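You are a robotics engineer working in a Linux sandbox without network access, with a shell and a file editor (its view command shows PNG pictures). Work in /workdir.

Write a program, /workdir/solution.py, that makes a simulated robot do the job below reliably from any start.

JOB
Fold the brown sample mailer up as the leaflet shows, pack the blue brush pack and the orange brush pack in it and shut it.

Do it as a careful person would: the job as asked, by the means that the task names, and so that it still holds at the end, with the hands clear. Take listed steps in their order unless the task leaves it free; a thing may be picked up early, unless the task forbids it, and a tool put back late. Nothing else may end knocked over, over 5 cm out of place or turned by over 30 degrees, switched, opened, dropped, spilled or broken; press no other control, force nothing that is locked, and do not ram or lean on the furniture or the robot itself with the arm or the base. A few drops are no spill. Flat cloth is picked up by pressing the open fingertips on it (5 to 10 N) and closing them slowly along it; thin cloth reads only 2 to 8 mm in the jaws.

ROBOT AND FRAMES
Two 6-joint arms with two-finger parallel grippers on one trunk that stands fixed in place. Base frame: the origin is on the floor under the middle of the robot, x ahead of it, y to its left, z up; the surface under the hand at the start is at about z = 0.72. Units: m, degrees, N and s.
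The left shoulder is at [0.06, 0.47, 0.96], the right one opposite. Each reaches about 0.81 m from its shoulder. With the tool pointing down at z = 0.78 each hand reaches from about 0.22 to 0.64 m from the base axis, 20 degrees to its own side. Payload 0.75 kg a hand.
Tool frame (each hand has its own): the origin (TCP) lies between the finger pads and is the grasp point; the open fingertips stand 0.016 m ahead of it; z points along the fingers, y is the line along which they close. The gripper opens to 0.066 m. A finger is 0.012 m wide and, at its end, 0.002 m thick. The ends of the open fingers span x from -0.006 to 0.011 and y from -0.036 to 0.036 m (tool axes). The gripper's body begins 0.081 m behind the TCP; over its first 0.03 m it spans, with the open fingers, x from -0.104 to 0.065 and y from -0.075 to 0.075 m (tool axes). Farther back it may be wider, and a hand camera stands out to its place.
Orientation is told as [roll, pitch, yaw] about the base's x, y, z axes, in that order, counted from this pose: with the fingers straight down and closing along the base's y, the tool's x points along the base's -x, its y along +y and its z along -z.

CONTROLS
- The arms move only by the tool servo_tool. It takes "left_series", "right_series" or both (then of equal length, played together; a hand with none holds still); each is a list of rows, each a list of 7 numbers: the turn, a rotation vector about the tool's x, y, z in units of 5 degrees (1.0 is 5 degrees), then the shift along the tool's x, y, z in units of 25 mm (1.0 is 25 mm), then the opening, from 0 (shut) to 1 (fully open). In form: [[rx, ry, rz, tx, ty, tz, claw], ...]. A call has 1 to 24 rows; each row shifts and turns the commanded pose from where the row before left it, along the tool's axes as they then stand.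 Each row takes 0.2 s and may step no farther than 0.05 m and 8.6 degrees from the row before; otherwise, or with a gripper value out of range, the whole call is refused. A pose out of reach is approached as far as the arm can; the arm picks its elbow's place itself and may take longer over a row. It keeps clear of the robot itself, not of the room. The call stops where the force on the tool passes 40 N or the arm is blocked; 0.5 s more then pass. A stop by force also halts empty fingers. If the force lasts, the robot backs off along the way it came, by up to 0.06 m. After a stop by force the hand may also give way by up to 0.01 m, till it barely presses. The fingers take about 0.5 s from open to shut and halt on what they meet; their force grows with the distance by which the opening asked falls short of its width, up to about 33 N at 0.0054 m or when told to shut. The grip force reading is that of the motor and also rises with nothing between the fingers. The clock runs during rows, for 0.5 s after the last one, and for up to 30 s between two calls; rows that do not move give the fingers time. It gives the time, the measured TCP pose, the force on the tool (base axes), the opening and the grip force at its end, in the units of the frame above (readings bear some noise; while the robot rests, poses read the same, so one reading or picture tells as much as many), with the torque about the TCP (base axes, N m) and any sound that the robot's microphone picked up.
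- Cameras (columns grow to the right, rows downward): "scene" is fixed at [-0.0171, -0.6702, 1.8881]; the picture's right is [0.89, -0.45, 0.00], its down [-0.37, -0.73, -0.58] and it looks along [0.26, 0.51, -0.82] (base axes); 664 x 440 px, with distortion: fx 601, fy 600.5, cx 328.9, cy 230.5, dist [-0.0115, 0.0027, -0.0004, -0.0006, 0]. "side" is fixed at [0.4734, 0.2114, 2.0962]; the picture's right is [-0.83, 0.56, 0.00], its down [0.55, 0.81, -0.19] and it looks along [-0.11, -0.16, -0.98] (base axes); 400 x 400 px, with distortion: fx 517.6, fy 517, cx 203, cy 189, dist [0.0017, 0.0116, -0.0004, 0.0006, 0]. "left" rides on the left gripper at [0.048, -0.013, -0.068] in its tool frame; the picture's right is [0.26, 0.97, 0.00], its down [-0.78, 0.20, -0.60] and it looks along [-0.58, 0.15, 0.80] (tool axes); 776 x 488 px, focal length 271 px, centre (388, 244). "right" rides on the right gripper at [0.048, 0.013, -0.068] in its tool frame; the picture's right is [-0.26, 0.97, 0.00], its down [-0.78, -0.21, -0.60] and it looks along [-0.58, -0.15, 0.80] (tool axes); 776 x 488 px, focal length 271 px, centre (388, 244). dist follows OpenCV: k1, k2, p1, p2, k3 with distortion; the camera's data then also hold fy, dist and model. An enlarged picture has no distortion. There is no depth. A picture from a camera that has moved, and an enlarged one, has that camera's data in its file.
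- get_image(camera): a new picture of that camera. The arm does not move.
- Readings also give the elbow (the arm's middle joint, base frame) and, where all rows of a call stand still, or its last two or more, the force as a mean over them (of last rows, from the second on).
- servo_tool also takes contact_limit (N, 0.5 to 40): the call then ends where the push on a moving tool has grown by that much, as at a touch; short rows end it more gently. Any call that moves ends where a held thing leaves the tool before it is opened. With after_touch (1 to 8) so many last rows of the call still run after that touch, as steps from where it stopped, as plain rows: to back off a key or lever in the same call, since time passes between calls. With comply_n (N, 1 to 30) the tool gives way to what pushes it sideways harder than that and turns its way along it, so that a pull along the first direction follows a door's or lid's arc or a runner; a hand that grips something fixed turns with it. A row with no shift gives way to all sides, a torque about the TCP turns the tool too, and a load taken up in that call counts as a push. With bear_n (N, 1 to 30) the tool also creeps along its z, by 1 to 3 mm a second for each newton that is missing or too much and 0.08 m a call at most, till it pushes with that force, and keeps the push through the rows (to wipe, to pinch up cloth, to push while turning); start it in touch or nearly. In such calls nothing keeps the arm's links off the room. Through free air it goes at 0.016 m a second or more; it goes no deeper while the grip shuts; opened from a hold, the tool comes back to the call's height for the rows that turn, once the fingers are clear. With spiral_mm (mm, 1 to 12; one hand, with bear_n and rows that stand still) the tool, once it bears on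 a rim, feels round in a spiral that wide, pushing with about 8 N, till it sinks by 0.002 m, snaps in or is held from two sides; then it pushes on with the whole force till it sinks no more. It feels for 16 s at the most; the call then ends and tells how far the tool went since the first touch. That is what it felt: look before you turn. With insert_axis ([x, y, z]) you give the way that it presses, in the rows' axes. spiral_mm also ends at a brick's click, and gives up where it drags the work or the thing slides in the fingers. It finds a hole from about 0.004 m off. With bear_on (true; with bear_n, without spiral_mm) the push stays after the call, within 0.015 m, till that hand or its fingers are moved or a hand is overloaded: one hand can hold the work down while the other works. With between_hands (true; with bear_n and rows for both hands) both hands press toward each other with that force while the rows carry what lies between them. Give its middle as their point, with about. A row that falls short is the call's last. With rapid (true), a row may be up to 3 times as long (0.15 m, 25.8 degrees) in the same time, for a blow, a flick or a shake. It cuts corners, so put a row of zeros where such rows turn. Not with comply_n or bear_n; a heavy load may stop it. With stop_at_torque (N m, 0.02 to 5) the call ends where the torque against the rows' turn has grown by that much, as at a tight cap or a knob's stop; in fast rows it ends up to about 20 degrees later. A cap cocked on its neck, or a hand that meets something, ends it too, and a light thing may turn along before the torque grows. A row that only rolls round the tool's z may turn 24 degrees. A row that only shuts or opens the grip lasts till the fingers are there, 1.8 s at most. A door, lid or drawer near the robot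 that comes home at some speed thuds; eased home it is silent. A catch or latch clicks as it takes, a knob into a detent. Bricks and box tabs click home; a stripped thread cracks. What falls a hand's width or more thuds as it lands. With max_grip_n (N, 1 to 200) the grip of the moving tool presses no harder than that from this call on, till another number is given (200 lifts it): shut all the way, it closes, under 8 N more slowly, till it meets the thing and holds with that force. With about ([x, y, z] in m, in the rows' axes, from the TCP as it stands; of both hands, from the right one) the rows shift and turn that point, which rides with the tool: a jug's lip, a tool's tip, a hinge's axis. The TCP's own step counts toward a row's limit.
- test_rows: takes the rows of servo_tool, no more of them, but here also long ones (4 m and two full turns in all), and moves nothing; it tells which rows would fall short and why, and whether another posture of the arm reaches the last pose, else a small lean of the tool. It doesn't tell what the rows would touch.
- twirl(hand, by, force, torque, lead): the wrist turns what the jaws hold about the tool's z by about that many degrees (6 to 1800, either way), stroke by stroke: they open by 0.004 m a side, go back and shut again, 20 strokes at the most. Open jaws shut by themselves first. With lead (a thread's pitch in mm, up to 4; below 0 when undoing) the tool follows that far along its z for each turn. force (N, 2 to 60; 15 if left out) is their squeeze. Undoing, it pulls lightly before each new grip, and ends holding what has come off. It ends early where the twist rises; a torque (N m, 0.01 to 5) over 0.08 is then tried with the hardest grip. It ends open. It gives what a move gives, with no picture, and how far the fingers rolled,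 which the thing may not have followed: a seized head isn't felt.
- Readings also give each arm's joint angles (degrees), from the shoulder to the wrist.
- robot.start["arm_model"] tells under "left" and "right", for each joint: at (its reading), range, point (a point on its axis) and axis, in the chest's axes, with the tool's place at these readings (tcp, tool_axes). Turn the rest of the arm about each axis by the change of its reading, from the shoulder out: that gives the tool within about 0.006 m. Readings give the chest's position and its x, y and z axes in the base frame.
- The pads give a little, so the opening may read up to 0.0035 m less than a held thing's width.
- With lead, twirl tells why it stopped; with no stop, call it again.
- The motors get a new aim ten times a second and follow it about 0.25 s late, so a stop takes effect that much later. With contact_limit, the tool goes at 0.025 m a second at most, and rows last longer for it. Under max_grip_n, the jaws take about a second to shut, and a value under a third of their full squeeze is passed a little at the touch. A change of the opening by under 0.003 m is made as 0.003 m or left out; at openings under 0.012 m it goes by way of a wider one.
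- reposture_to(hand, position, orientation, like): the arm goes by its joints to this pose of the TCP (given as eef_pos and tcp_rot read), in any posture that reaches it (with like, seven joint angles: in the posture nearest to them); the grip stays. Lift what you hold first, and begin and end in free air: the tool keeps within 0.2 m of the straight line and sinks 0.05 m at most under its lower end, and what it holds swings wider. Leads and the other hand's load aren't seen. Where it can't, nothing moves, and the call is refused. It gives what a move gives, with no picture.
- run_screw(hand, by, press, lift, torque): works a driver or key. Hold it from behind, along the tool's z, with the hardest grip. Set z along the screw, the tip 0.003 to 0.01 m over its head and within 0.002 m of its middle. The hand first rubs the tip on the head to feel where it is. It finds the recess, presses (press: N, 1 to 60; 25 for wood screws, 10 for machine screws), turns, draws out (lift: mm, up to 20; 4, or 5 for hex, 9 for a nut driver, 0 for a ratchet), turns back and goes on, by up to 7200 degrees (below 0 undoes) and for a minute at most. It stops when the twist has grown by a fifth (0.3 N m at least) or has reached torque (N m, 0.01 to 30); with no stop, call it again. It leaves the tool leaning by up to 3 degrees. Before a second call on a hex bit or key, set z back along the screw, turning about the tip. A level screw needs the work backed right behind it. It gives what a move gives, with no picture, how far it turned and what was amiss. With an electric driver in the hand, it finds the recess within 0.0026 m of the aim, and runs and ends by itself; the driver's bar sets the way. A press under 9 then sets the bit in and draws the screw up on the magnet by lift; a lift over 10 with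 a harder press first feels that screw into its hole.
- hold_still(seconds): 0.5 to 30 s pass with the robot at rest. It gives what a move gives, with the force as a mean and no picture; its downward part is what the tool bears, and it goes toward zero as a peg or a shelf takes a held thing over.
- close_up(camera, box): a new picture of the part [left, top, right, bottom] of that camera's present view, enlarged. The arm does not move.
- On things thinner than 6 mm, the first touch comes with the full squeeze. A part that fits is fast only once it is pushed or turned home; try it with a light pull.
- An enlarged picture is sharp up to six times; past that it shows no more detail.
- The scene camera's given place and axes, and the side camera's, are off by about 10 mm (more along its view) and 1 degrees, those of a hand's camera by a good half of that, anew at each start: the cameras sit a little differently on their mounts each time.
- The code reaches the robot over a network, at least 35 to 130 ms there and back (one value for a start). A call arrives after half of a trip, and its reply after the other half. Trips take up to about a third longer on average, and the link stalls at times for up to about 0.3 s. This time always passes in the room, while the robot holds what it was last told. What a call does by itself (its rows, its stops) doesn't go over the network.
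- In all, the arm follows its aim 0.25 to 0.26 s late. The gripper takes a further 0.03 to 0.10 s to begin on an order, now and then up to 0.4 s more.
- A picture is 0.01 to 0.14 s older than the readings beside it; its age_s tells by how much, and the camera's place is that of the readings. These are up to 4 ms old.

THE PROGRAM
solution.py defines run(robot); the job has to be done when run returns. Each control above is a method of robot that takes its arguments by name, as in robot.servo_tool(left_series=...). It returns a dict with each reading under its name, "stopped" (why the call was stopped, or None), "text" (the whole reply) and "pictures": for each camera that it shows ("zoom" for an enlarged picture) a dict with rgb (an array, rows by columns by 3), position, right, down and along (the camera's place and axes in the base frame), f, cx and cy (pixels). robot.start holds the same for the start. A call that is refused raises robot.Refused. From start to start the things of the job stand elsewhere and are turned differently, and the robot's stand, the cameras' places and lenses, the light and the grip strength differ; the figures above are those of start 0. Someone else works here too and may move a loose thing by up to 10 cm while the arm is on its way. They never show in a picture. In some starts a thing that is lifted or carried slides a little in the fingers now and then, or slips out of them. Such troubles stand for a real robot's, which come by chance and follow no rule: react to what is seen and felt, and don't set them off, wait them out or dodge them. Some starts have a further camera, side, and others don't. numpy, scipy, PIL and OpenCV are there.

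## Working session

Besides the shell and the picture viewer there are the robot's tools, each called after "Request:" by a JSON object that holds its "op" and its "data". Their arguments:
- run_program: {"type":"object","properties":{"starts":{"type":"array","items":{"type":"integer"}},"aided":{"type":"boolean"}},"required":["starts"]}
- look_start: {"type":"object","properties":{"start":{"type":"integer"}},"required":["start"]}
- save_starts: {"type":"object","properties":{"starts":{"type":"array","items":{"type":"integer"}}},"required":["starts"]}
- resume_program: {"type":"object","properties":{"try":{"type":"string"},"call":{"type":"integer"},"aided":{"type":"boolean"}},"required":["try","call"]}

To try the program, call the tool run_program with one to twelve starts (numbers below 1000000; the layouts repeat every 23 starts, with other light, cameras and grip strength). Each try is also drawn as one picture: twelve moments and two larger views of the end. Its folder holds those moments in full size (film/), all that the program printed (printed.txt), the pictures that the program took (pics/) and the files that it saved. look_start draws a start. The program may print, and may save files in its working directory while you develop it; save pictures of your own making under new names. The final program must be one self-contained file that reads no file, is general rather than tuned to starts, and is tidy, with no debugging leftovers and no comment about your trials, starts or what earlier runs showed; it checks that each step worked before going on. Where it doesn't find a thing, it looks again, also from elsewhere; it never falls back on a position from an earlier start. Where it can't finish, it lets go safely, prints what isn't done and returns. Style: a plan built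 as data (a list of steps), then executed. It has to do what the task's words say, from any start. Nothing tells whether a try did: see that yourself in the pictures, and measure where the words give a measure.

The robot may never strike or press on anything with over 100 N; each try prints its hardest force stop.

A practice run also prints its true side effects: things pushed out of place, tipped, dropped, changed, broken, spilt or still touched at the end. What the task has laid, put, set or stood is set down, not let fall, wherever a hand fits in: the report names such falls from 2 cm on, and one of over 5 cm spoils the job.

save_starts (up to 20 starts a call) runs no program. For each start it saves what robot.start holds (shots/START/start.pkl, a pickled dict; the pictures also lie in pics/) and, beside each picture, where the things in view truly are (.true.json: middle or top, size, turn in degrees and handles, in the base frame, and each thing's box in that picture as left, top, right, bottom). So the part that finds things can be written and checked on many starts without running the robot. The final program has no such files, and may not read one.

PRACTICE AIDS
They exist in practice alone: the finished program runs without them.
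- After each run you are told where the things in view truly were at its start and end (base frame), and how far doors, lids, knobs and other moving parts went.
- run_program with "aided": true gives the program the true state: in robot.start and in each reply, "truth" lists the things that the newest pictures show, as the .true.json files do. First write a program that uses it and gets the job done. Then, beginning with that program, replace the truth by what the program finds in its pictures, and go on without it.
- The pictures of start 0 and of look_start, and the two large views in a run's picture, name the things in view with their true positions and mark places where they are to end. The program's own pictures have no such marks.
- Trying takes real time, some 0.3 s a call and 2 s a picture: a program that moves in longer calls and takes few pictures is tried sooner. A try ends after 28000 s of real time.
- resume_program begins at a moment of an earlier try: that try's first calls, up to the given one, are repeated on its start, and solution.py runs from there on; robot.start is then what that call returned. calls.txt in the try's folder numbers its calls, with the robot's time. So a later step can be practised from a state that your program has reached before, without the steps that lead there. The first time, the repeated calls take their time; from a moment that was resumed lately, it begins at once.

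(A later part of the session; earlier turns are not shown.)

```bash
cd /workdir/dev; cat see.py look.py fit.py
```

```text
from scipy.optimize import least_squares
from scipy.spatial import ConvexHull
from scipy.linalg import block_diag
PACKS=('blue brush pack','orange brush pack')
def block(xs,ys,zs): return np.array([(x,y,z) for x in xs for y in ys for z in zs],float)
def finger_parts(width):
    """convex parts of both fingers (mm, tool frame)"""
    tip=np.vstack([block((-1,10),(0,2),(16,)),block((-9,14),(0,10.6),(-4,)),block((-24,21),(2,27),(-40,))])
    root=np.vstack([block((-24,24),(2,26),(-34,)),block((-26,26),(2,33),(-46,-72))])
    return [(P+[0,width/2,0])*[1,s,1] for P in (tip,root) for s in (1,-1)]
def arm_parts(a,q=None):
    """convex parts of an arm (m, base frame)"""
    p,R,J=fk(a.h,(a.q if q is None else q)+a.cal[:6],True); y=-13*SIDE[a.h]
    hand=finger_parts(a.width if q is None else 66)+[block((-32,32),(-80,80),(-104,-68)),block((-108,0),(-30,30),(-150,-78)),block((20,72),(y-22,y+22),(-110,-64)),block((-45,45),(-48,48),(-240,-100))]
    cube=block(*[(-0.05,0.05)]*3)
    return [p+P@R.T/1000 for P in hand]+[np.vstack([J[i][0]+cube,J[k][0]+cube]) for i,k in ((1,2),(2,4))]
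class View:
    """a picture, the place it was taken from, and its distance map to the outline of the brown board"""
    def __init__(s,pic,R,p):
        s.f,s.centre,s.R,s.p=pic['f'],np.array([pic['cx'],pic['cy']]),R,p; s.read=R,p; s.rgb=pic['rgb']; s.size=np.array(s.rgb.shape[1::-1])
        s.log=np.log(cv2.GaussianBlur(s.rgb.astype(np.float32),(0,0),0.8)+5); s.blind=np.zeros(s.rgb.shape[:2],np.uint8)
    def pixels(s,P,pose=None):
        R,p=pose or (s.R,s.p); d=(P-p)@R
        return s.centre+s.f*d[...,:2]/np.maximum(d[...,2:],1e-3)
    def fill(s,mask,P,grow=0):
        """paint a convex body"""
        if ((P-s.p)@s.R[:,2]<0.006).any():
            P=(P[:,None,None]+(P[None]-P[:,None])[:,:,None]*np.linspace(0,0.5,12)[:,None]).reshape(-1,3); P=P[(P-s.p)@s.R[:,2]>0.006]
        if len(P)>2:
            hull=cv2.convexHull(np.round(s.pixels(P)*16).astype(np.int32)); cv2.fillConvexPoly(mask,hull,1,shift=4)
            if grow: cv2.polylines(mask,[hull],True,1,2*grow,shift=4)
    def at(s,image,uv,outside=0):
        return map_coordinates(image,[uv[...,1],uv[...,0]],order=1,cval=outside,output=np.float32)
    def free(s,P):
        uv=s.pixels(P); return (s.at(s.blind,uv,1)==0)&((P-s.p)@s.R[:,2]>0.02)&(uv>4).all(-1)&(uv<s.size-5).all(-1)
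    def cast(s):
        """the colour cast, taken from the board on the table"""
        P=block(np.arange(0.2,0.62,0.004),np.arange(-0.15,0.5,0.004),[TABLE]); uv=s.pixels(P[s.free(P)]).astype(int); c=s.log[uv[:,1],uv[:,0]]
        c=c[:,:1]-c[:,1:]; c=c[(c[:,1]>0.33)&(c[:,1]<0.8)]
        if len(c)<200: return None
        counts,bins=np.histogram(c[:,1],np.arange(0.33,0.8,0.02))
        return np.median(c[abs(c[:,1]-bins[counts.argmax()])<0.06],axis=0)-[0.19,0.45]
    def sort_colours(s,cast):
        green,s.warm=np.moveaxis(s.log[...,:1]-s.log[...,1:]-cast.astype(np.float32),-1,0)
        fits=np.minimum.reduce([s.warm-0.22,1.05-s.warm,0.16-abs(green-0.42*s.warm),s.log[...,0]-3.0])
        s.brown=cv2.morphologyEx((fits>0).astype(np.uint8),cv2.MORPH_OPEN,np.ones((3,3)))
        s.distance=distance_map(np.where(cv2.dilate(s.brown,np.ones((3,3)))>0,fits,-0.2)); s.shade=s.log[...,1].copy()
        blue=(s.warm<-0.25)&(green<-0.05)&(s.log[...,2]>3); orange=((s.warm>1.15)|(green-0.3*s.warm>0.17)&(s.warm>0.45))&(s.log[...,0]>3.5)
        s.colour={name:cv2.morphologyEx((m&(s.blind==0)).astype(np.uint8),cv2.MORPH_OPEN,np.ones((2,2))) for name,m in zip(PACKS,(blue,orange))}
        s.vote=np.where(s.blind|blue|orange|(s.log[...,0]<3.2),0,2.*s.brown-1)[::3,::3]
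    def ground(s,uv,height):
        """the points at a height that these pixels show"""
        rays=np.c_[(uv-s.centre)/s.f,np.ones(len(uv))]@s.R.T
        return s.p+rays*((height-s.p[2])/np.minimum(rays[:,2],-0.01))[:,None]
    def shows(s,P,pose,angles):
        """which points neither the robot nor the mailer hides"""
        M,c=turned(pose); return s.free(P)&~hidden((P-c)@M,(s.p-c)@M,*panel_frames(angles),np.full(len(P),-1))
def distance_map(level):
    """signed distance (px) from the border of the region where level is positive"""
    inside=cv2.morphologyEx((cv2.resize(level,None,fx=2,fy=2)>0).astype(np.uint8),cv2.MORPH_CLOSE,np.ones((5,5)))
    d=cv2.distanceTransform(1-inside,cv2.DIST_L2,5)-cv2.distanceTransform(inside,cv2.DIST_L2,5)
    return cv2.resize((d-0.5*np.sign(d))/2,None,fx=0.5,fy=0.5,interpolation=cv2.INTER_AREA).clip(-300,300)
def locate(view,mask,shapes,height,centre,reach,yaws,cell=0.004):
    """where flat shapes (mm) match a mask best: x, y, yaw, the share that matches and the share in view"""
    half=int(max(np.abs(P).max() for P in shapes)*1.3/1000/cell)+5; n=half+int(reach/cell); u=np.arange(-n,n+1)*cell
    G=block(centre[0]+u,centre[1]+u,[height]).reshape(len(u),len(u),3); seen=view.free(G).astype(np.float32); vote=(view.at(mask,view.pixels(G))*2-1)*seen; best=(-np.inf,)
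    for yaw in yaws:
        shape=np.zeros((2*half+1,)*2,np.uint8)
        for P in shapes: cv2.fillPoly(shape,[np.round((placed(P/1000,(0,0,yaw))[:,::-1]/cell+half)*16).astype(np.int32)],1,shift=4)
        template=(2.*shape-cv2.dilate(shape,np.ones((7,7)))).astype(np.float32); score=cv2.matchTemplate(vote,template,cv2.TM_CCORR)
        i,k=np.unravel_index(score.argmax(),score.shape)
        if score[i,k]>best[0]: best=score[i,k],np.array([*G[i+half,k+half,:2],yaw]),(seen[i:i+2*half+1,k:k+2*half+1]*abs(template)).sum(),abs(template).sum()
    return best[1],best[0]/max(best[2],1),best[2]/best[3]
def placed(P,pose): return P@ex([0,0,pose[2]])[:2,:2].T+pose[:2]
def turned(pose): return ex([0,0,pose[2]]),np.array([*pose[:2],TABLE])
OUTLINES=[np.array(PANELS[n][3],float) for n in NAMES]
def board_points(pose,angles,panels,P):
    """flat points of panels, in the base frame"""
    Rs,ts=panel_frames(angles); M,c=turned(pose)
    return (np.einsum('nij,nj->ni',Rs[panels],P)+ts[panels])@M.T+c
SOLIDS=[np.array([(*p,z) for p in o[ConvexHull(o).vertices] for z in (-1.35,1.35)])/1000 for o in OUTLINES]
def silhouette(view,pose,angles):
    mask=np.zeros_like(view.blind); Rs,ts=panel_frames(angles); M,c=turned(pose)
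    for P,R,t in zip(SOLIDS,Rs,ts): view.fill(mask,(P@R.T+t)@M.T+c)
    return mask
def rim(view,pose,angles):
    """the edge points (panel, flat point) that this view shows against something else than the mailer"""
    where=lambda P:board_points(pose,angles,S_PANEL,P); lift=np.array([0,0,THICK/2]); W=where(S_POINT); uv=view.pixels(W)
    along=view.pixels(where(S_POINT+S_DIR*0.001))-uv; normal=along[:,::-1]*[1,-1]/(np.linalg.norm(along,axis=1)[:,None]+1e-9)
    side=lambda P:np.sign(((view.pixels(where(P))-uv)*normal).sum(1))[:,None]
    normal=normal*side(S_POINT+S_OUT*0.001); P=S_POINT+lift*side(S_POINT+lift); uv=view.pixels(where(P)); mask=silhouette(view,pose,angles)
    keep=view.free(W)&(view.at(mask,uv+2.5*normal)<0.3)&(view.at(mask,uv+6*normal)<0.3)
    return S_PANEL[keep],P[keep]
def fit_camera(view,pose):
    """move a view's camera till the flat blank's outline fits; gives the fit's weight matrix, or None"""
    found,match,share=locate(view,view.brown,OUTLINES,TABLE,pose[:2],0.08,pose[2]+np.radians(np.arange(-12,13,2)))
    if match<0.6 or share<0.15: return None
    (M,c),(M1,c1)=turned(pose),turned(found); view.R,view.p=M@M1.T@view.R,c+M@M1.T@(view.p-c1)
    for scale in (6,2,0.7):
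        P=board_points(pose,{},*rim(view,pose,{})); pivot=P.mean(0) if len(P) else c
        moved=lambda x:(ex(x[:3])@view.R,pivot+ex(x[:3])@(view.p-pivot)+x[3:])
        fit=least_squares(lambda x:np.r_[view.at(view.distance,view.pixels(P,moved(x-1)),50),(x[:3]-1)/0.05,(x[3:]-1)/0.02],np.ones(6),loss='cauchy',f_scale=scale,x_scale=[.01]*3+[.002]*3,diff_step=1e-4,max_nfev=25)
        view.R,view.p=moved(fit.x-1)
    good=abs(fit.fun[:-6])<1.5
    if good.sum()<60 or good.mean()<0.65: return None
    T=np.eye(6); T[3:,:3]=np.cross(np.eye(3),view.p-pivot).T
    spread=T@np.linalg.inv(fit.jac.T@fit.jac)@T.T+np.diag([0.001]*3+[0.0003]*3)**2
    return np.linalg.cholesky(np.linalg.inv(spread)).T

def snap(b,h):
    """a picture from a hand's camera"""
    a=b.arm[h]; reply=b.r.get_image(camera=h); b.upd(reply); view=View(reply['pictures'][h],*a.camera()); view.q=a.q.copy()
    for P in arm_parts(a)[:4]: view.fill(view.blind,P,4 if a.shots else 14)
    for P in arm_parts(b.arm[OTHER[h]]): view.fill(view.blind,P,4)
    if b.load and h=='right': p,R=a.pose; view.fill(view.blind,p+b.load.corners@R.T,10)
    if a.cast is None: a.cast=view.cast()
    view.sort_colours(np.array([0.05,0.1]) if a.cast is None else a.cast); b.keep(view,h)
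    return view
def solve_arms(b):
    """the joint and camera offsets of both arms, and the blank's place, that explain all shots"""
    def misfit(x):
        cals=dict(zip(HANDS,x[:24].reshape(2,12))); M,c=turned(x[24:]); out=[(x[24:]-pose_of(b))/[0.03,0.03,0.05]]
        for h,cal in cals.items():
            R0,p0=ex(cal[6:9])@MOUNT[h][1],MOUNT[h][0]+cal[9:]; out.append(cal/np.repeat([1,3,0.008,0.007],3))
            for q,Rc,pc,weight in b.arm[h].shots:
                p,R=fk(h,q+cal[:6]); out.append(weight@np.r_[rv(M.T@R@R0@Rc.T),(p+R@p0-c)@M-pc])
        return np.concatenate(out)
    scale=np.r_[np.tile(np.repeat([1,1,0.01,0.003],3),2),0.003,0.003,0.01]; x0=np.r_[b.arm['left'].cal,b.arm['right'].cal,pose_of(b)]
    x=x0+scale*(least_squares(lambda u:misfit(x0+scale*(u-1)),np.ones(len(x0)),loss='soft_l1',f_scale=1.5,diff_step=1e-3,max_nfev=20).x-1)
    for h,cal in zip(HANDS,x[:24].reshape(2,12)): a=b.arm[h]; a.cal=cal; a.goal=fk(h,a.qg+cal[:6])
    set_pose(b,x[24:])
def shots_apart(b):
    """how far (mm) the shots disagree about the blank's place"""
    corners=block((-0.1,0.1),(-0.1,0.1),(0,)); errors=[]
    for a in b.arm.values():
        for q,Rc,pc,_ in a.shots: R,p=a.camera(q); errors.append(np.linalg.norm((corners-pc)@Rc@R.T+p-b.c-corners@b.M.T,axis=1).mean()*1000)
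    b.note('shots %s'%np.round(errors,1))
    return max(errors)
def add_shot(b,h,view):
    weight=fit_camera(view,pose_of(b)); a=b.arm[h]; b.log(weight is None,'   no shot',h)
    if weight is not None:
        T=np.kron(np.eye(2),b.M); a.shots.append((view.q,b.M.T@view.R,(view.p-b.c)@b.M,weight@T)); solve_arms(b)
def fkv(h,Q):
    """tool positions and axes, elbows and wrists for rows of joint angles"""
    sg=SIDE[h]; a=np.radians(Q); turn=lambda seq,*v:Rot.from_euler(seq,np.stack(v,1)).as_matrix()
    elbow=[.06,.47*sg,.96]+turn('ZY',-sg*a[:,0],a[:,1])@[.06,0,.3]; F=turn('ZY',-sg*a[:,0],a[:,1]+a[:,2]); wrist=elbow+F[:,:,2]*FORE
    R=F@turn('ZYZ',-sg*a[:,3],a[:,4],-sg*a[:,5]); return wrist+R[:,:,2]*HAND,R,elbow,wrist
def arm_points(b,h,Q,width):
    p,R,elbow,wrist=fkv(h,Q+b.arm[h].cal[:6]); hand=np.vstack([block((4,),(-width/2,width/2),(16,)),hand_points(h,width)]); hand=hand[hand[:,2]>-230]
    links=elbow[:,None]+(wrist-elbow)[:,None]*np.linspace(0,1,6)[:,None]
    return np.concatenate([p[:,None]+hand@R.transpose(0,2,1)/1000,(links[:,:,None]+block(*[(-0.035,0.035)]*3)).reshape(len(Q),-1,3)],1)
def gaps(b,h,Q,width):
    """how far (mm) an arm at these joint angles keeps from everything around it"""
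    P=arm_points(b,h,Q,width); x,y,z=np.moveaxis(P,-1,0); g=b.arm[OTHER[h]]; other=cKDTree(arm_points(b,g.h,g.qg[None],g.claw)[0])
    leaflet=np.maximum.reduce([b.leaflet[0]+0.25*(z-TABLE)-x,abs(y-b.leaflet[1])-0.28,z-1.08]); tray=np.maximum(np.hypot(x-b.tray[0],y-b.tray[1])-0.13,z-TABLE-0.022)
    room=np.minimum.reduce([np.maximum(x-0.16,z-0.835),leaflet,tray,np.maximum(0.53-y,z-0.83)]).min(1)*1000; apart=other.query(P[:,::3],distance_upper_bound=0.1)[0].min(1)*1000-25
    gap,through=clearance((P-b.c)@b.M*1000,b.ang,nearest=0)
    return np.minimum.reduce([room,apart,gap-through])
def travel(b,h,q,width=None,want=22):
    """go by the joints, round whatever is in the way"""
    a=b.arm[h]; width=a.claw if width is None else width; q0=a.qg
    def raised(q):
        p,R=fk(h,q+a.cal[:6]); Q,spare=room_near(b,h,p+[(0,0,0.07),(-0.03,0,0.15),(0,0.1*SIDE[h],0.1)],np.array([R]*3),q)
        return [[]]+[[v] for v in Q[:3][spare[:3]>0]]+[[np.r_[q[0],min(q[1],-5),95,q[3:]]]]
    ways=[np.array([q0,*u,*v,q]) for u in raised(q0) for v in raised(q)]+[np.array([q0,np.r_[HOME[h],q0[3:]],np.r_[HOME[h],q[3:]],q])]
    length=lambda w:np.abs(np.diff(w,axis=0)*[2,2,2,1,1,1]).max(1).sum(); best=(-np.inf,None); ends=gaps(b,h,np.array([q0,q]),max(width,a.claw))
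    for way in sorted(ways,key=length):
        Q=np.vstack([np.linspace(u,v,int(np.abs((v-u)*[3,3,3,1,1,0.7]).max()/7)+2) for u,v in zip(way,way[1:])]); tips=fkv(h,Q)[0]
        need=np.minimum(want,np.min([e-2+150*np.linalg.norm(tips-t,axis=1) for e,t in zip(ends,tips[[0,-1]])],axis=0)); spare=(gaps(b,h,Q,max(width,a.claw))-need).min()
        if spare>best[0]: best=spare,way
        if spare>=0: break
    b.log(best[0]<-5 or len(best[1])>2,'   travel',h,len(best[1]),'%.0f'%best[0],ends.round())
    for v in best[1][1:]: b.swing(h,v)
    if abs(width-a.claw)>1: b.jaws(h,width)
def viewpoints(b,h,targets,distances,count=500):
    """joint angles from which the hand's camera sees a target above its fingers"""
    rng=np.random.default_rng(0); R=ATTITUDES[rng.integers(len(ATTITUDES),size=8*count)]; a=b.arm[h]
    p=np.array(targets)[rng.integers(len(targets),size=len(R))]-R@unit([-0.22,0,1])*rng.choice(distances,len(R))[:,None]-R@MOUNT[h][0]
    q,spare=room_near(b,h,p,R,a.qg); return q[:len(p)][(spare[:len(p)]>8)&(abs(q[:len(p),4])>15)][:count]
def gather(b,h,count):
    """take pictures of the flat blank in postures that differ as much as they can, and calibrate the arm from them"""
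    a=b.arm[h]; Q=viewpoints(b,h,[b.c+b.M@(x,y*SIDE[h],0) for x,y in ((0,0.03),(0.04,0.1),(-0.03,0.1))],(0.17,0.21,0.26,0.32)); Q=Q[gaps(b,h,Q,66)>(30 if a.shots else 50)]
    p,R=fkv(h,Q)[:2]; apart=lambda q:np.linalg.norm((Q-q)*[3,3,3,1,1.5,0.8],axis=1); tried=[shot[0] for shot in a.shots]; want=len(tried)+count
    for _ in range(count+4):
        worth=np.min([apart(q) for q in tried],axis=0)-0.25*apart(a.qg) if a.shots else 600*p[:,2]-300*R[:,2,2]-0.5*apart(a.qg)+sum(np.minimum(apart(q),60) for q in tried)
        tried.append(Q[worth.argmax()])
        try: travel(b,h,tried[-1],66,30)
        except Short: continue
        add_shot(b,h,snap(b,h))
        if len(a.shots)==want: return
    raise Short('the %s camera does not find the flat mailer'%h)
RAD=np.pi/180
def _carries():
    """which panels each hinge carries"""
    def line(n): return [n]+line(PANELS[n][0]) if n else []
    return np.array([[h in line(n) for h in HINGES] for n in NAMES])
CARRIES=_carries()
PIVOTS,AXES=[np.array([(*PANELS[n][i],0) for n in HINGES],float) for i in (1,2)]
def unpack(x): return x[:3]*[0.001,0.001,RAD],dict(zip(HINGES,x[3:]))
def state_of(b): return np.r_[pose_of(b)*[1000,1000,1/RAD],[b.ang[n] for n in HINGES]]
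def edges_seen(view,pose,angles):
    """the edge points that a view shows: panel, place, pixel, outward normal, length in pixels, and whether on the outline; and the mask"""
    Rs,ts=panel_frames(angles); M,c=turned(pose); R=Rs[S_PANEL]; local=np.einsum('nij,nj->ni',R,S_POINT)+ts[S_PANEL]; W=local@M.T+c
    i=np.nonzero(view.free(W))[0]; W,R=W[i],M@R[i]; uv=view.pixels(W); shift=lambda D:view.pixels(W+D*0.001)-uv
    along=shift(np.einsum('nij,nj->ni',R,S_DIR[i])); length=np.linalg.norm(along,axis=1)+1e-9; normal=along[:,::-1]*[1,-1]/length[:,None]
    side=lambda D:np.sign((shift(D)*normal).sum(1))[:,None]
    normal=normal*side(np.einsum('nij,nj->ni',R,S_OUT[i])); corner=W+R[:,:,2]*side(R[:,:,2])*THICK/2; at=view.pixels(corner); mask=silhouette(view,pose,angles)
    outer=(view.at(mask,at+2.5*normal)<0.3)&(view.at(mask,at+6*normal)<0.3); inner=~outer&(S_HINGE[i]<0)
    inner[inner]=~hidden(local[i[inner]],(view.p-c)@M,Rs,ts,S_PANEL[i[inner]],0.003); keep=outer|inner; W=np.where(outer[:,None],corner,W)[keep]
    return S_PANEL[i[keep]],W,view.pixels(W),normal[keep],5*length[keep],outer[keep],mask
def evidence(view,uv,normal,length,outer,offsets):
    """how much each point's normal looks like an edge at these offsets (px)"""
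    step=offsets[1]-offsets[0]; line=uv[:,None]+normal[:,None]*np.r_[offsets-step/2,offsets[-1]+step/2][:,None]; e=np.zeros((len(uv),len(offsets)))
    e[outer]=np.diff((view.at(view.distance,line[outer],np.nan)/1.5).clip(-0.5,0.5),axis=1)
    along=(normal[:,::-1]*[1,-1]*length.clip(3,12)[:,None]/3)[~outer,None]; shade=np.mean([view.at(view.shade,line[~outer]+k*along,np.nan) for k in (-1,0,1)],axis=0)
    e[~outer]=(2.5*(abs(np.diff(shade,axis=1))-0.012*step)).clip(0,0.3*step)
    return np.nan_to_num(e).clip(0,1)
class Fit:
    """the state of the mailer that explains some views; with its tilt and each camera's small error"""
    def __init__(s,views,prior,spread):
        s.views=views; s.cameras=[v.read for v in views]; s.prior=np.r_[prior,np.zeros(3+6*len(views))]
        s.spread=np.r_[spread,1,1,1,np.tile([0.2]*3+[0.7]*3,len(views))]
    def place(s,x):
        pose,angles=unpack(x); c=turned(pose)[1]; tilt=ex([*-x[19:21]*RAD,0])
        for v,(R,p),d in zip(s.views,s.cameras,x[22:].reshape(-1,6)): v.R,v.p=tilt@ex(-d[:3]*RAD)@R,c+tilt@(p-d[3:]/1000-c)-UPWARD*x[21]/1000
        return pose,angles
    def slopes(s,k,x,panel,W,uv,normal):
        """how far the points move along their normals with each part of the state"""
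        v=s.views[k]; pose,angles=unpack(x); M,c=turned(pose); Rs,ts=panel_frames(angles); J=np.zeros((len(W),len(x)))
        g=np.c_[normal*v.f,-((uv-v.centre)*normal).sum(1)]@v.R.T/((W-v.p)@v.R[:,2])[:,None]; twist=np.cross(W-c,g)*RAD
        axes=np.einsum('nij,nj->ni',Rs[1:],AXES)@M.T; pivots=(np.einsum('nij,nj->ni',Rs[1:],PIVOTS/1000)+ts[1:])@M.T
        J[:,:3]=np.c_[g[:,:2]/1000,twist[:,2]]; J[:,3:19]=(twist@axes.T-g@np.cross(axes,pivots).T*RAD)*CARRIES[panel]
        J[:,19:22]=np.c_[twist[:,:2],g[:,2]/1000]; J[:,22+6*k:28+6*k]=np.c_[np.cross(W-v.p,g)*RAD,g/1000]
        return J
    def doubt(s,x): return 5*np.log1p(((x-s.prior)/s.spread)**2/9).sum()
    def refine(s,x,widths):
        """draw the edges to the nearest ones in the pictures, looking ever more narrowly (px)"""
        for width in widths:
            pose,angles=s.place(x); offsets=np.linspace(-3,3,25)*width if width>3 else np.arange(-8,8.1); parts=[]
            for k,v in enumerate(s.views):
                panel,W,uv,normal,length,outer,_=edges_seen(v,pose,angles); weight=np.minimum(length/5,1)*np.where(outer,1,0.5*(width<7))
                parts.append((s.slopes(k,x,panel,W,uv,normal),evidence(v,uv,normal,length,outer,offsets),weight,outer))
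            J,e,weight,outer=map(np.concatenate,zip(*parts)); dx=x*0
            for _ in range(8):
                near=e*np.exp(-0.5*((offsets-(J@dx)[:,None])/width)**2); found=near.sum(1); w=weight*found/(found+0.25)/(width+2)**2
                pull=10/9/(s.spread**2+(x+dx-s.prior)**2/9); info=J.T@(J*w[:,None])+np.diag(pull)
                dx=np.linalg.solve(info,J.T@(w*(near@offsets)/(found+1e-9))+pull*(s.prior-x))
            x=x+dx
        s.vague=np.linalg.inv(info)[:19,:19]
        return x
    def score(s,x,width=1.5):
        """how well a state agrees with the pictures and with what was expected"""
        pose,angles=s.place(x); offsets=np.arange(-3,3.1)*width/1.5; total=-s.doubt(x); hits=[]
        for v in s.views:
            panel,W,uv,normal,length,outer,mask=edges_seen(v,pose,angles); weight=np.minimum(length/5,1); vote=v.vote[mask[::3,::3]>0]
            found=(evidence(v,uv,normal,length,outer,offsets)@np.exp(-0.5*(offsets/width)**2)).clip(0,1)
            total+=0.3*weight@np.where(outer,np.log((0.2+found)/0.45),np.log((0.5+found)/0.7))+0.01*vote.sum(); hits.append(found[outer]>0.4)
        s.hits=np.concatenate(hits)
        return total
    def scan(s,x,name):
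        """the state with the best other angle of one hinge"""
        i=3+HINGES.index(name); trials=[np.r_[x[:i],a,x[i+1:]] for a in np.arange(-8,150,4.) if abs(a-x[i])>7]
        return max(trials,key=lambda t:s.score(t,3))
    def settle(s,x,hinges):
        """try other angles of these hinges, one by one"""
        for name in hinges: x=max([x,s.refine(s.scan(x,name),(4,2.5,1.5,1))],key=s.score)
        x=s.refine(x,(1,)); s.score(x); s.good=len(s.hits)>40 and s.hits.mean()>0.65
        return x
    def solve(s,hinges,*others):
        """the best state near the expected one, or near others"""
        starts=[np.r_[x,s.prior[len(x):]] for x in (s.prior,*others)]
        return s.settle(max([s.refine(x,w) for x in starts for w in ((10,5,2.5,1.5,1),(20,14,7,3.5,2,1))],key=s.score),hinges)
    def search(s,hinges,*others):
        """the best state anywhere around the expected place"""
        def covers(x): pose,angles=unpack(x); return sum(v.vote[silhouette(v,pose,angles)[::3,::3]>0].sum() for v in s.views)
        s.place(s.prior); steps=np.arange(-120,121,20); shifts=np.pad(block(steps,steps,np.arange(-36,37,12)),((0,0),(0,16)))
        found=sorted(s.prior[:19]+shifts,key=covers)[-5:]
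        return s.solve(hinges,*found,*[np.r_[found[-1][:3],x[3:]] for x in others])
```

```bash
cd /workdir/dev; cat track.py packs.py; for n in $(seq 0 16); do echo "L$n: $(grep -c Short /tmp/out/$n.txt) short, $(grep -c 'not yet' /tmp/out/$n.txt) notyet; $(grep '^==' /tmp/out/$n.txt | tail -1 | cut -c1-60) | $(tail -1 /tmp/out/$n.txt | cut -c1-80)"; done
```

```text
def visible_edges(view,pose,angles):
    """the cut edges that this view shows against other parts of the mailer"""
    Rs,ts=panel_frames(angles); M,c=turned(pose); W=board_points(pose,angles,S_PANEL,S_POINT)
    return view.free(W)&(S_HINGE<0)&~hidden((W-c)@M,(view.p-c)@M,Rs,ts,S_PANEL,0.004)
def preview(b,h,q):
    """a small empty view from these joint angles, with what the robot would hide"""
    a=b.arm[h]; view=View(dict(rgb=np.zeros((163,259,3),np.uint8),f=271/3,cx=388/3,cy=244/3),*a.camera(q))
    for P in arm_parts(a,q)[:4]+arm_parts(b.arm[OTHER[h]]): view.fill(view.blind,P,1)
    return view
def best_view(b,h,wanted,known,used):
    """the joint angles from which a picture tells most about the mailer's place and the wanted hinges"""
    a=b.arm[h]; x=state_of(b); pose,angles=unpack(x); points=lambda x:board_points(*unpack(x),S_PANEL,S_POINT); W=points(x)
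    moves=np.stack([points(x+d)-W for d in np.eye(len(x))*0.1],1)/0.1; ahead=board_points(pose,angles,S_PANEL,S_POINT+S_DIR*0.001)
    targets=[b.c+UPWARD*0.03]+[W[S_PANEL==NAMES.index(n)].mean(0) for n in wanted]
    Q=viewpoints(b,h,targets,(0.16,0.2,0.25,0.3),400); Q=Q[(gaps(b,h,Q,66)>28)&np.all([np.abs(Q-q).max(1)>18 for q in [np.full(6,999)]+used],axis=0)][:140]; care=np.array([1,1,2]+[0.3*(n in wanted) for n in HINGES])**2; options=[]
    for q in Q:
        view=preview(b,h,q); uv=view.pixels(W); along=view.pixels(ahead)-uv; size=np.linalg.norm(along,axis=1)[:,None]+1e-9; normal=along[:,::-1]*[1,-1]/size
        mask=silhouette(view,pose,angles); outer=np.minimum(view.at(mask,uv+2.5*normal),view.at(mask,uv-2.5*normal))<0.3
        weight=visible_edges(view,pose,angles)*np.where(outer,1,0.3)*np.sqrt(np.minimum(size[:,0]/0.4,1))
        turns=np.stack([np.cross(d,W-view.p)*0.003 for d in np.eye(3)]+[W*0+d*0.0007 for d in np.eye(3)],1)
        J=((view.pixels(W[:,None]+0.1*np.concatenate([moves,turns],1))-uv[:,None])*normal[:,None]).sum(-1)*10*weight[:,None]
        info=J.T@J+block_diag(known,np.eye(6)); spread=np.linalg.inv(info)[:-6,:-6]
        options.append(np.sqrt(care@np.diag(spread))+0.0012*np.abs((q-a.qg)*[2,2,2,1,1,1]).max())
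    if not options: raise Short('the %s camera finds no viewpoint'%h)
    return Q[np.argmin(options)]
def gaze(b,h,P,distances,earlier=()):
    """take a picture from where the hand's camera looks down on most of these points, away from earlier views"""
    a=b.arm[h]; Q=viewpoints(b,h,[P.mean(0)],distances,600); Q=Q[gaps(b,h,Q,66)>(30 if a.shots else 50)][:200]; worth=[]
    for q in Q:
        view=preview(b,h,q); apart=min([np.linalg.norm(view.p-v.p) for v in earlier]+[0.15])
        worth.append(100*view.shows(P,pose_of(b),b.ang).mean()+40*unit(view.p-P.mean(0))[2]+200*apart-0.04*np.abs((q-a.qg)*[2,2,2,1,1,1]).max())
    for q in Q[np.argsort(worth)[::-1][:4]]:
        try: travel(b,h,q,66)
        except Short: continue
        return snap(b,h)
    raise Short('the %s camera finds no viewpoint'%h)
def patch(centre,half,height=TABLE):
    """a grid of points round a place"""
    return block(*[c+np.linspace(-r,r,7) for c,r in zip(centre,half)],[height])
def latched_hinges(b): return [k+h[0].upper() for h in b.latched for k in ('outer','top','inner','fear','bear')]+['front','back']*bool(b.latched)
def spreads(b,wanted=()):
    """how far the state may lie from the expected one"""
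    loose=dict(back=7,front=4,bearL=5,bearR=5)
    return np.r_[6,6,3,[1 if n in latched_hinges(b) else 10 if n in wanted else loose.get(n,3) for n in HINGES]]
def look(b,h,*wanted,views=1):
    """take pictures till the mailer's place and the wanted hinges are known"""
    prior,spread=state_of(b),spreads(b,wanted); known=np.diag(1/spread**2); seen,used=[],[]; b.want(*wanted)
    free=sorted((n for n in HINGES if n not in latched_hinges(b)),key=lambda n:n not in wanted); before=np.r_[prior[:3],b.seen[3:]]; found=False
    limits=np.r_[1.5,1.5,0.8,[2.2 if n in wanted and n in free and not n.startswith(('top','inner','lid')) else 99 for n in HINGES]]
    for _ in range(views+3):
        used.append(best_view(b,h,wanted,known,used))
        try: travel(b,h,used[-1],66)
        except Short: continue
        seen.append(snap(b,h)); fit=Fit(seen,prior,spread); x=fit.solve(free,before,*[b.seen]*found)
        if not fit.good:
            seen.append(gaze(b,h,patch(b.c,(0.18,0.22),TABLE+0.04),(0.4,0.46,0.52),seen)); spread[:3]=60,60,20
            fit=Fit(seen,prior,spread); x=fit.search(free,before)
        b.verdict(fit,x,wanted)
        if not fit.good: continue
        pose,b.ang=unpack(x); set_pose(b,pose); b.seen=x[:19]; known=np.linalg.inv(fit.vague); found=True
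        if len(seen)>=views and (np.diag(fit.vague)<limits**2).all(): break
    if not found: raise Short('the mailer is not to be seen')
def glance(b,h):
    """make sure, from where the hand is, that the mailer is still in its place"""
    b.want('glance'); prior=state_of(b); fit=Fit([snap(b,h)],prior,spreads(b)); x=fit.solve(()); b.verdict(fit,x,())
    if len(fit.hits)>40 and (fit.hits.mean()<0.5 or (abs(x[:3]-prior[:3])>[6,8,4]).any()): raise Short('the mailer has been moved')
from collections import namedtuple
FLAT,ON_EDGE=np.array([19,67.5,9]),np.array([9,67.5,19])
Pack=namedtuple('Pack','centre axes half')
def pack_corners(pack): return pack.centre+block(*[(-r,r) for r in pack.half])@pack.axes.T/1000
def colour_patches(view,name):
    """the pixels of each patch of a pack's colour"""
    colour=view.colour[name]; labels=cv2.connectedComponents(cv2.dilate(colour,np.ones((7,7))))[1]*colour
    return [np.argwhere(labels==i)[:,::-1] for i in np.nonzero(np.bincount(labels.ravel())>30)[0] if i]
def rough_packs(view,name):
    """packs that might explain the largest patches of their colour on the table"""
    boxes=[cv2.minAreaRect(view.ground(uv,TABLE+0.018)[:,:2].astype(np.float32)) for uv in colour_patches(view,name)]
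    return [Pack(np.array([x,y,TABLE+0.012]),ex([0,0,np.radians(turn+90*(size[0]>size[1]))]),FLAT) for (x,y),size,turn in sorted(boxes,key=lambda box:-np.prod(box[1])) if 0.0006<np.prod(size)<0.02 and 0.17<x<0.72 and -0.48<y<0.42][:3]
def pack_map(view,name,pack):
    """the distance map to the convex outline of a pack's colour round its place"""
    near=np.zeros_like(view.blind); view.fill(near,pack_corners(pack._replace(half=pack.half+8))); level=np.full(near.shape,-1,np.float32)
    patches=[uv for uv in colour_patches(view,name) if near[uv[:,1],uv[:,0]].mean()>0.3]
    if patches: cv2.fillConvexPoly(level,cv2.convexHull(np.vstack(patches).astype(np.int32)),1)
    return distance_map(level)
def top_rim(half):
    """points (mm, the pack's own axes) on the edges of a pack's top face"""
    x,y,z=half; return np.vstack([block((-x,x),np.arange(3-y,y-2,5),(z,)),block(np.arange(3-x,x-2,3),(-y,y),(z,))])
def outline_misfit(view,distance,pack,P):
    """how far (px) a coloured outline lies inside a pack's top edge or outside its foot; its glossy sides may or may not show the colour"""
    top,foot=[view.at(distance,view.pixels(pack.centre+Q@pack.axes.T/1000),0)+0.5 for Q in (P,P*[1,1,-1])]
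    return np.maximum(top,0)+np.minimum(np.maximum(top,foot),0)
def fit_pack(b,views,name,rough):
    """how well a pack that rests near a rough place fits its outlines in these views, and that pack"""
    maps=[pack_map(v,name,rough) for v in views]; flat=upright(rough.axes); at=lambda pack,P:pack.centre+P@pack.axes.T/1000; best=(0,rough)
    for half,roll,foot,dislike in [(FLAT,0,3.5,0),(ON_EDGE,0,3.5,0.15),(FLAT,0,21.5,0.2)]+[(FLAT,roll,3.5,0.12) for roll in (28,-28) if over_floor(b,rough)]:
        spread=np.array([20,20,1,1,4 if roll else 1,20]); x=np.zeros(6)
        def pose(x):
            axes=flat@ex([0,0,x[5]*RAD])@ex([x[3]*RAD,0,0])@ex([0,(roll+x[4])*RAD,0])
            return Pack(np.array([*rough.centre[:2],TABLE+(foot+abs(axes[2,::2])@half[::2])/1000])+x[:3]/1000,axes,half)
        for scale in (10,3,1.5):
            rims=[P[v.shows(at(pose(x),P),pose_of(b),b.ang)] for v in views for P in [top_rim(half)]]
            if min(map(len,rims))<20: break
            misfits=lambda x:[outline_misfit(v,m,pose(x),P) for v,m,P in zip(views,maps,rims)]
            x=least_squares(lambda u:np.r_[0.6*np.arctan(np.concatenate(misfits(u-100))/scale/2),(u-100)/spread],x+100,diff_step=1e-3,max_nfev=25).x-100
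        else:
            worth=min(np.exp(-r**2/18).mean() for r in misfits(x))-0.003*((x/spread)[2:5]**2).sum()-dislike
            if worth>best[0]: best=worth,pose(x)
    return best
def over_floor(b,pack): return (abs((pack.centre-b.c)@b.M)[:2]<[0.05,0.085]).all()
def upright(axes): return ex([0,0,np.arctan2(-axes[0,1],axes[1,1])])
def locate_pack(b,h,name,near):
    """look for a pack near a place, then all over the table, and from two sides once it is seen"""
    places=[(near,(0.1,0.1)),(b.tray,(0.2,0.25)),(b.c,(0.05,0.08)),((b.c+b.tray)/2,(0.2,0.25)),(b.c,(0.2,0.25))]; seen=[]; b.want(name)
    for centre,half in places:
        seen.append(gaze(b,h,patch(centre,half,TABLE+0.02),np.array([0.17,0.22,0.28])+half[1]*0.8,seen)); views=seen[-1:]
        worth,pack=max([fit_pack(b,views,name,rough) for rough in rough_packs(views[0],name)],key=lambda fit:fit[0],default=(0,None)); b.found(name,pack,worth)
        for _ in range(2*(worth>0.3)):
            views=[views[-1],gaze(b,h,pack.centre+(pack_corners(pack)-pack.centre)*1.15,(0.18,0.22,0.26),views)]; worth,pack=fit_pack(b,views,name,pack); b.found(name,pack,worth)
            if worth>0.45: b.packs[name]=pack; return pack
    raise Short('the %s is not to be seen'%name)
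def tray_in(view):
    """the best place for the black tray in a view, the share that matches and the share in view"""
    P=block(np.arange(0.3,0.62,0.01),np.arange(-0.35,0.05,0.01),[TABLE]); table=np.percentile(view.at(view.shade,view.pixels(P[view.free(P)])),70)
    packs=cv2.dilate(sum(view.colour.values()),np.ones((9,9))); mask=np.where(packs>0,1.3,view.shade<table-0.4)
    return locate(view,mask,[np.array([(-85,-95),(85,-95),(85,95),(-85,95)])],TABLE+0.006,(0.47,-0.2),0.2,np.radians(np.arange(-90,90,3)))
def locate_tray(b):
    """find the black tray with the right hand's camera"""
    seen=[]; b.want('tray')
    for _ in range(4):
        seen.append(gaze(b,'right',patch(b.tray,(0.16,0.18)),(0.38,0.44,0.5),seen)); pose,match,share=tray_in(seen[-1]); b.note('   tray %s %.2f %.2f'%(pose,match,share))
        if match>0.7:
            b.tray=pose
            if share>0.75: return
    raise Short('the tray is not to be seen')
L0: 1 short, 6 notyet; == 22 shut the lid t=707 calls=338 real 212 | fail l[-50  45 128] F[0 0 0] w66 r[ 146 -539  411] F[0 0 0] w30  |m [0 0] 0 t0 
L1: 0 short, 9 notyet; == 22 shut the lid t=838 calls=403 real 351 | fail l[-39  45 128] F[0 0 0] w66 r[ 126 -526  401] F[0 0 0] w30  |m [0 0] -0 t0 
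L2: 6 short, 0 notyet; == 6 turn the right back ear in t=228 calls=120 real 45 | fail l[-53  57  45] F[-2  1 12] w3 r[  56 -117   25] F[ 1 -9  9] w0  |m [0 0] -0
L3: 5 short, 0 notyet; == 6 turn the right back ear in t=234 calls=125 real 50 | fail l[-53  57  45] F[-3  1 12] w3 r[  57 -120   23] F[  1 -11  11] w0  |m [0 1]
L4: 1 short, 7 notyet; == 22 shut the lid t=796 calls=373 real 338 | fail l[-49  45 129] F[0 0 0] w66 r[  69 -490  350] F[0 0 0] w30  |m [0 0] 0 t0 
L5: 2 short, 6 notyet; == 22 shut the lid t=864 calls=429 real 400 | fail l[-49  45 128] F[0 0 0] w66 r[  83 -492  349] F[0 0 0] w30  |m [0 0] 0 t0 
L6: 0 short, 6 notyet; == 22 shut the lid t=662 calls=308 real 231 | fail l[-49  45 128] F[0 0 0] w66 r[ 155 -536  410] F[0 0 0] w30  |m [0 0] 0 t0 
L7: 0 short, 0 notyet; == 22 shut the lid t=651 calls=308 real 187 | later l[-53  44 127] F[0 0 0] w66  |m [0 0] 0 t0 
L8: 0 short, 5 notyet; == 11 roll the left wall in t=318 calls=147 real 96 | fail l[ -9  87 116] F[0 0 0] w32 r[-53 -56  51] F[-1  0  7] w3  |m [0 0] 0 t0 
L9: 1 short, 0 notyet; == 22 shut the lid t=693 calls=333 real 204 | later l[-52  43 126] F[0 0 0] w66  |m [0 0] 0 t0 
L10: 1 short, 6 notyet; == 22 shut the lid t=707 calls=338 real 198 | fail l[-49  45 128] F[0 0 0] w66 r[ 136 -530  398] F[0 0 0] w30  |m [0 0] 0 t0 
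L11: 0 short, 0 notyet; == 22 shut the lid t=674 calls=325 real 163 | later l[-52  44 127] F[0 0 0] w66  |m [0 0] 0 t0 
L12: 0 short, 6 notyet; == 22 shut the lid t=673 calls=316 real 183 | fail l[-49  45 128] F[0 0 0] w66 r[ 148 -538  411] F[0 0 0] w30  |m [0 0] 0 t0 
L13: 0 short, 6 notyet; == 22 shut the lid t=668 calls=316 real 171 | fail l[-49  45 128] F[0 0 0] w66 r[ 148 -539  411] F[0 0 0] w30  |m [0 0] 0 t0 
L14: 0 short, 6 notyet; == 22 shut the lid t=658 calls=305 real 179 | fail l[-48  45 129] F[0 0 0] w66 r[ 140 -539  412] F[0 0 0] w30  |m [0 0] 0 t0 
L15: 5 short, 0 notyet; == 14 roll the right wall in t=419 calls=199 real 104 | fail l[-53  55  46] F[ 1 -2  8] w3 r[ 16 -86  29] F[-7 -6 10] w21  |m [1 0] 0 t0
L16: 1 short, 0 notyet; == 15 make room for packing t=498 calls=243 real 130 | == 15 make room for packing t=498 calls=243 real 130
```

```bash
cd /workdir/dev; awk '/^== 22/{f=1} f' /tmp/out/6.txt | cut -c1-230 | head -40; echo; awk '/^== 22/{f=1} f' /tmp/out/7.txt | cut -c1-230 | head -30
```

```text
== 22 shut the lid t=662 calls=308 real 231
   steer 19 (79,72,-24) (69,69,-39) (61,93,-98) (60,112,-126) (53,93,-95)
vee l[ 36  45 157] F[0 0 0] w60 front=83 lid=16 |m [0 0] -0 t0 R.tipm>outerR:10 R.tipp>innerR:10 R.finp>front:12 L.tipp>lid:1
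shut6 l[  0  45 127] F[-2  1  2] w46 lid=50 tuck=83 |m [0 0] 0 t3 L.tipm>tuck:3
shut8 l[-11  44 104] F[-1  0  1] w37 back=83 lid=68 tuck=73 |m [16 -1] -5 t0 L.tipm>tuck:6 L.tipp>lid:1
shut10 l[-21  45  86] F[-7  8 12] w37 lid=82 tuck=63 topR=90 |m [17 -2] -5 t0 L.tipm>tuck:16
shut12 l[-38  45  77] F[1 0 1] w66 back=91 lid=79 tuck=49 |m [17 -2] -5 t0 L.tipm>tuck:10 L.tipp>lid:1
shut14 l[-37  45  70] F[0 3 7] w66 back=90 lid=90 tuck=2 |m [17 -2] -5 t0 L.tipp>lid:8 L.tipm>tuck:0
pressed l[-37  45  70] F[-1  0  7] w66  |m [17 -2] -5 t0 L.tipp>lid:7 L.tipm>tuck:1
shut l[-38  45 129] F[0 0 0] w66 back=91 lid=61 tuck=14 |m [17 -2] -5 t0 L.tipp>lid:7 L.tipm>tuck:1
later l[-59  42 129] F[0 0 0] w66  |m [0 0] -0 t0 
  not yet
   steer 17 (41,65,-75) (21,100,-92) (37,144,-101) (38,145,-102) (21,100,-92)
vee l[-40  44 108] F[0 0 0] w64 lid=63 |m [0 0] 0 t0 L.tipp>lid:1
shut6 l[-26  45  86] F[0 0 1] w37 lid=84 |m [0 0] -0 t0 L.tipp>lid:1 L.tipm>tuck:1 L.tipm>lid:1
shut8 l[-26  45  85] F[0 0 1] w37  |m [0 0] -0 t0 L.tipm>lid:1
shut10 l[-27  45  83] F[0 0 1] w37 lid=86 |m [0 0] -0 t0 L.tipm>lid:1
shut12 l[-47  45  77] F[0 0 0] w66 lid=83 tuck=17 |m [0 0] 0 t0 L.tipm>lid:2 L.tipm>tuck:0
shut14 l[-49  45  68] F[-1  2  5] w66 lid=89 tuck=6 |m [0 0] 0 t0 L.tipm>tuck:0 L.tipp>lid:5
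pressed l[-49  45  68] F[-1 -1  6] w66  |m [0 0] -0 t0 L.tipp>lid:6
shut l[-49  45 128] F[0 0 0] w66 lid=61 tuck=13 |m [0 0] 0 t0 L.tipp>lid:6 L.tipm>tuck:0
later l[-49  45 128] F[0 0 0] w66  |m [0 0] 0 t0 
  not yet
   steer 17 (35,58,-79) (21,101,-92) (37,144,-101) (38,145,-102) (21,100,-92)
vee l[-39  45 108] F[0 0 0] w64 lid=63 |m [0 0] -0 t0 L.tipp>lid:0
shut6 l[-26  45  86] F[0 0 1] w37 lid=84 tuck=15 |m [0 0] -0 t0 L.tipp>lid:0 L.tipm>tuck:1 L.tipm>lid:1
shut8 l[-26  45  85] F[0 0 1] w37 lid=85 |m [0 0] -0 t0 L.tipm>lid:1
shut10 l[-27  45  83] F[0 0 1] w37 lid=86 |m [0 0] 0 t0 L.tipm>lid:1
shut12 l[-47  45  77] F[0 0 0] w66 lid=83 tuck=17 |m [0 0] 0 t0 L.tipm>lid:2 L.tipm>tuck:1
shut14 l[-49  45  68] F[-1  2  5] w66 lid=89 tuck=6 |m [0 0] 0 t0 L.tipm>tuck:0 L.tipp>lid:5
pressed l[-49  45  68] F[-1 -1  6] w66  |m [0 0] 0 t0 L.tipp>lid:6
shut l[-49  45 128] F[0 0 0] w66 lid=61 tuck=13 |m [0 0] 0 t0 L.tipp>lid:6 L.tipm>tuck:0
later l[-49  45 128] F[0 0 0] w66  |m [0 0] 0 t0 
  not yet
   steer 17 (35,58,-79) (21,101,-92) (37,144,-101) (38,145,-102) (21,100,-92)
vee l[-39  45 108] F[0 0 0] w64 lid=63 |m [0 0] -0 t0 L.tipp>lid:0
shut6 l[-26  45  86] F[0 0 1] w37 lid=84 tuck=15 |m [0 0] -0 t0 L.tipp>lid:0 L.tipm>tuck:1 L.tipm>lid:1
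shut8 l[-26  45  85] F[0 0 1] w37 lid=85 |m [0 0] -0 t0 L.tipm>lid:1
shut10 l[-27  45  83] F[0 0 1] w37 lid=86 |m [0 0] -0 t0 L.tipm>lid:1
shut12 l[-47  45  77] F[0 0 0] w66 lid=83 tuck=17 |m [0 0] 0 t0 L.tipm>lid:2 L.tipm>tuck:0

== 22 shut the lid t=651 calls=308 real 187
   steer 23 (84,79,-15) (70,68,-37) (61,90,-88) (60,112,-126) (53,93,-95)
   travel left 3 3 [52. 25.]
vee l[ 51  45 156] F[0 0 0] w56 back=85 lid=4 topR=91 |m [0 0] 0 t0 R.tipm>outerR:10 R.tipp>innerR:10 R.finp>front:4 L.tipp>lid:0 L.tipm>tuck:0
shut6 l[  7  44 133] F[-1  0  2] w45 lid=34 tuck=98 |m [0 0] 0 t0 L.tipm>tuck:3
shut8 l[ -9  44 108] F[-2  0  1] w37 back=84 lid=65 tuck=102 |m [0 0] 0 t6 L.tipm>tuck:3 L.tipp>lid:0
shut10 l[-20  44  83] F[-1 -1  1] w37 lid=78 tuck=95 |m [ 9 -1] -2 t0 L.tipp>lid:3 L.tipm>tuck:2
shut12 l[-38  45  78] F[0 1 2] w66 back=88 lid=81 tuck=93 |m [ 9 -1] -2 t0 L.tipp>lid:3
shut14 l[-41  45  67] F[-1  2  3] w66 back=90 lid=92 tuck=87 |m [ 9 -1] -2 t0 L.tipp>lid:4
pressed l[-41  45  67] F[-1  0  6] w66  |m [ 9 -1] -2 t0 L.tipp>lid:6
shut l[-42  45 127] F[0 0 0] w66 back=91 lid=91 tuck=88 |m [ 9 -1] -2 t0 L.tipp>lid:9
later l[-53  44 127] F[0 0 0] w66  |m [0 0] 0 t0 
```

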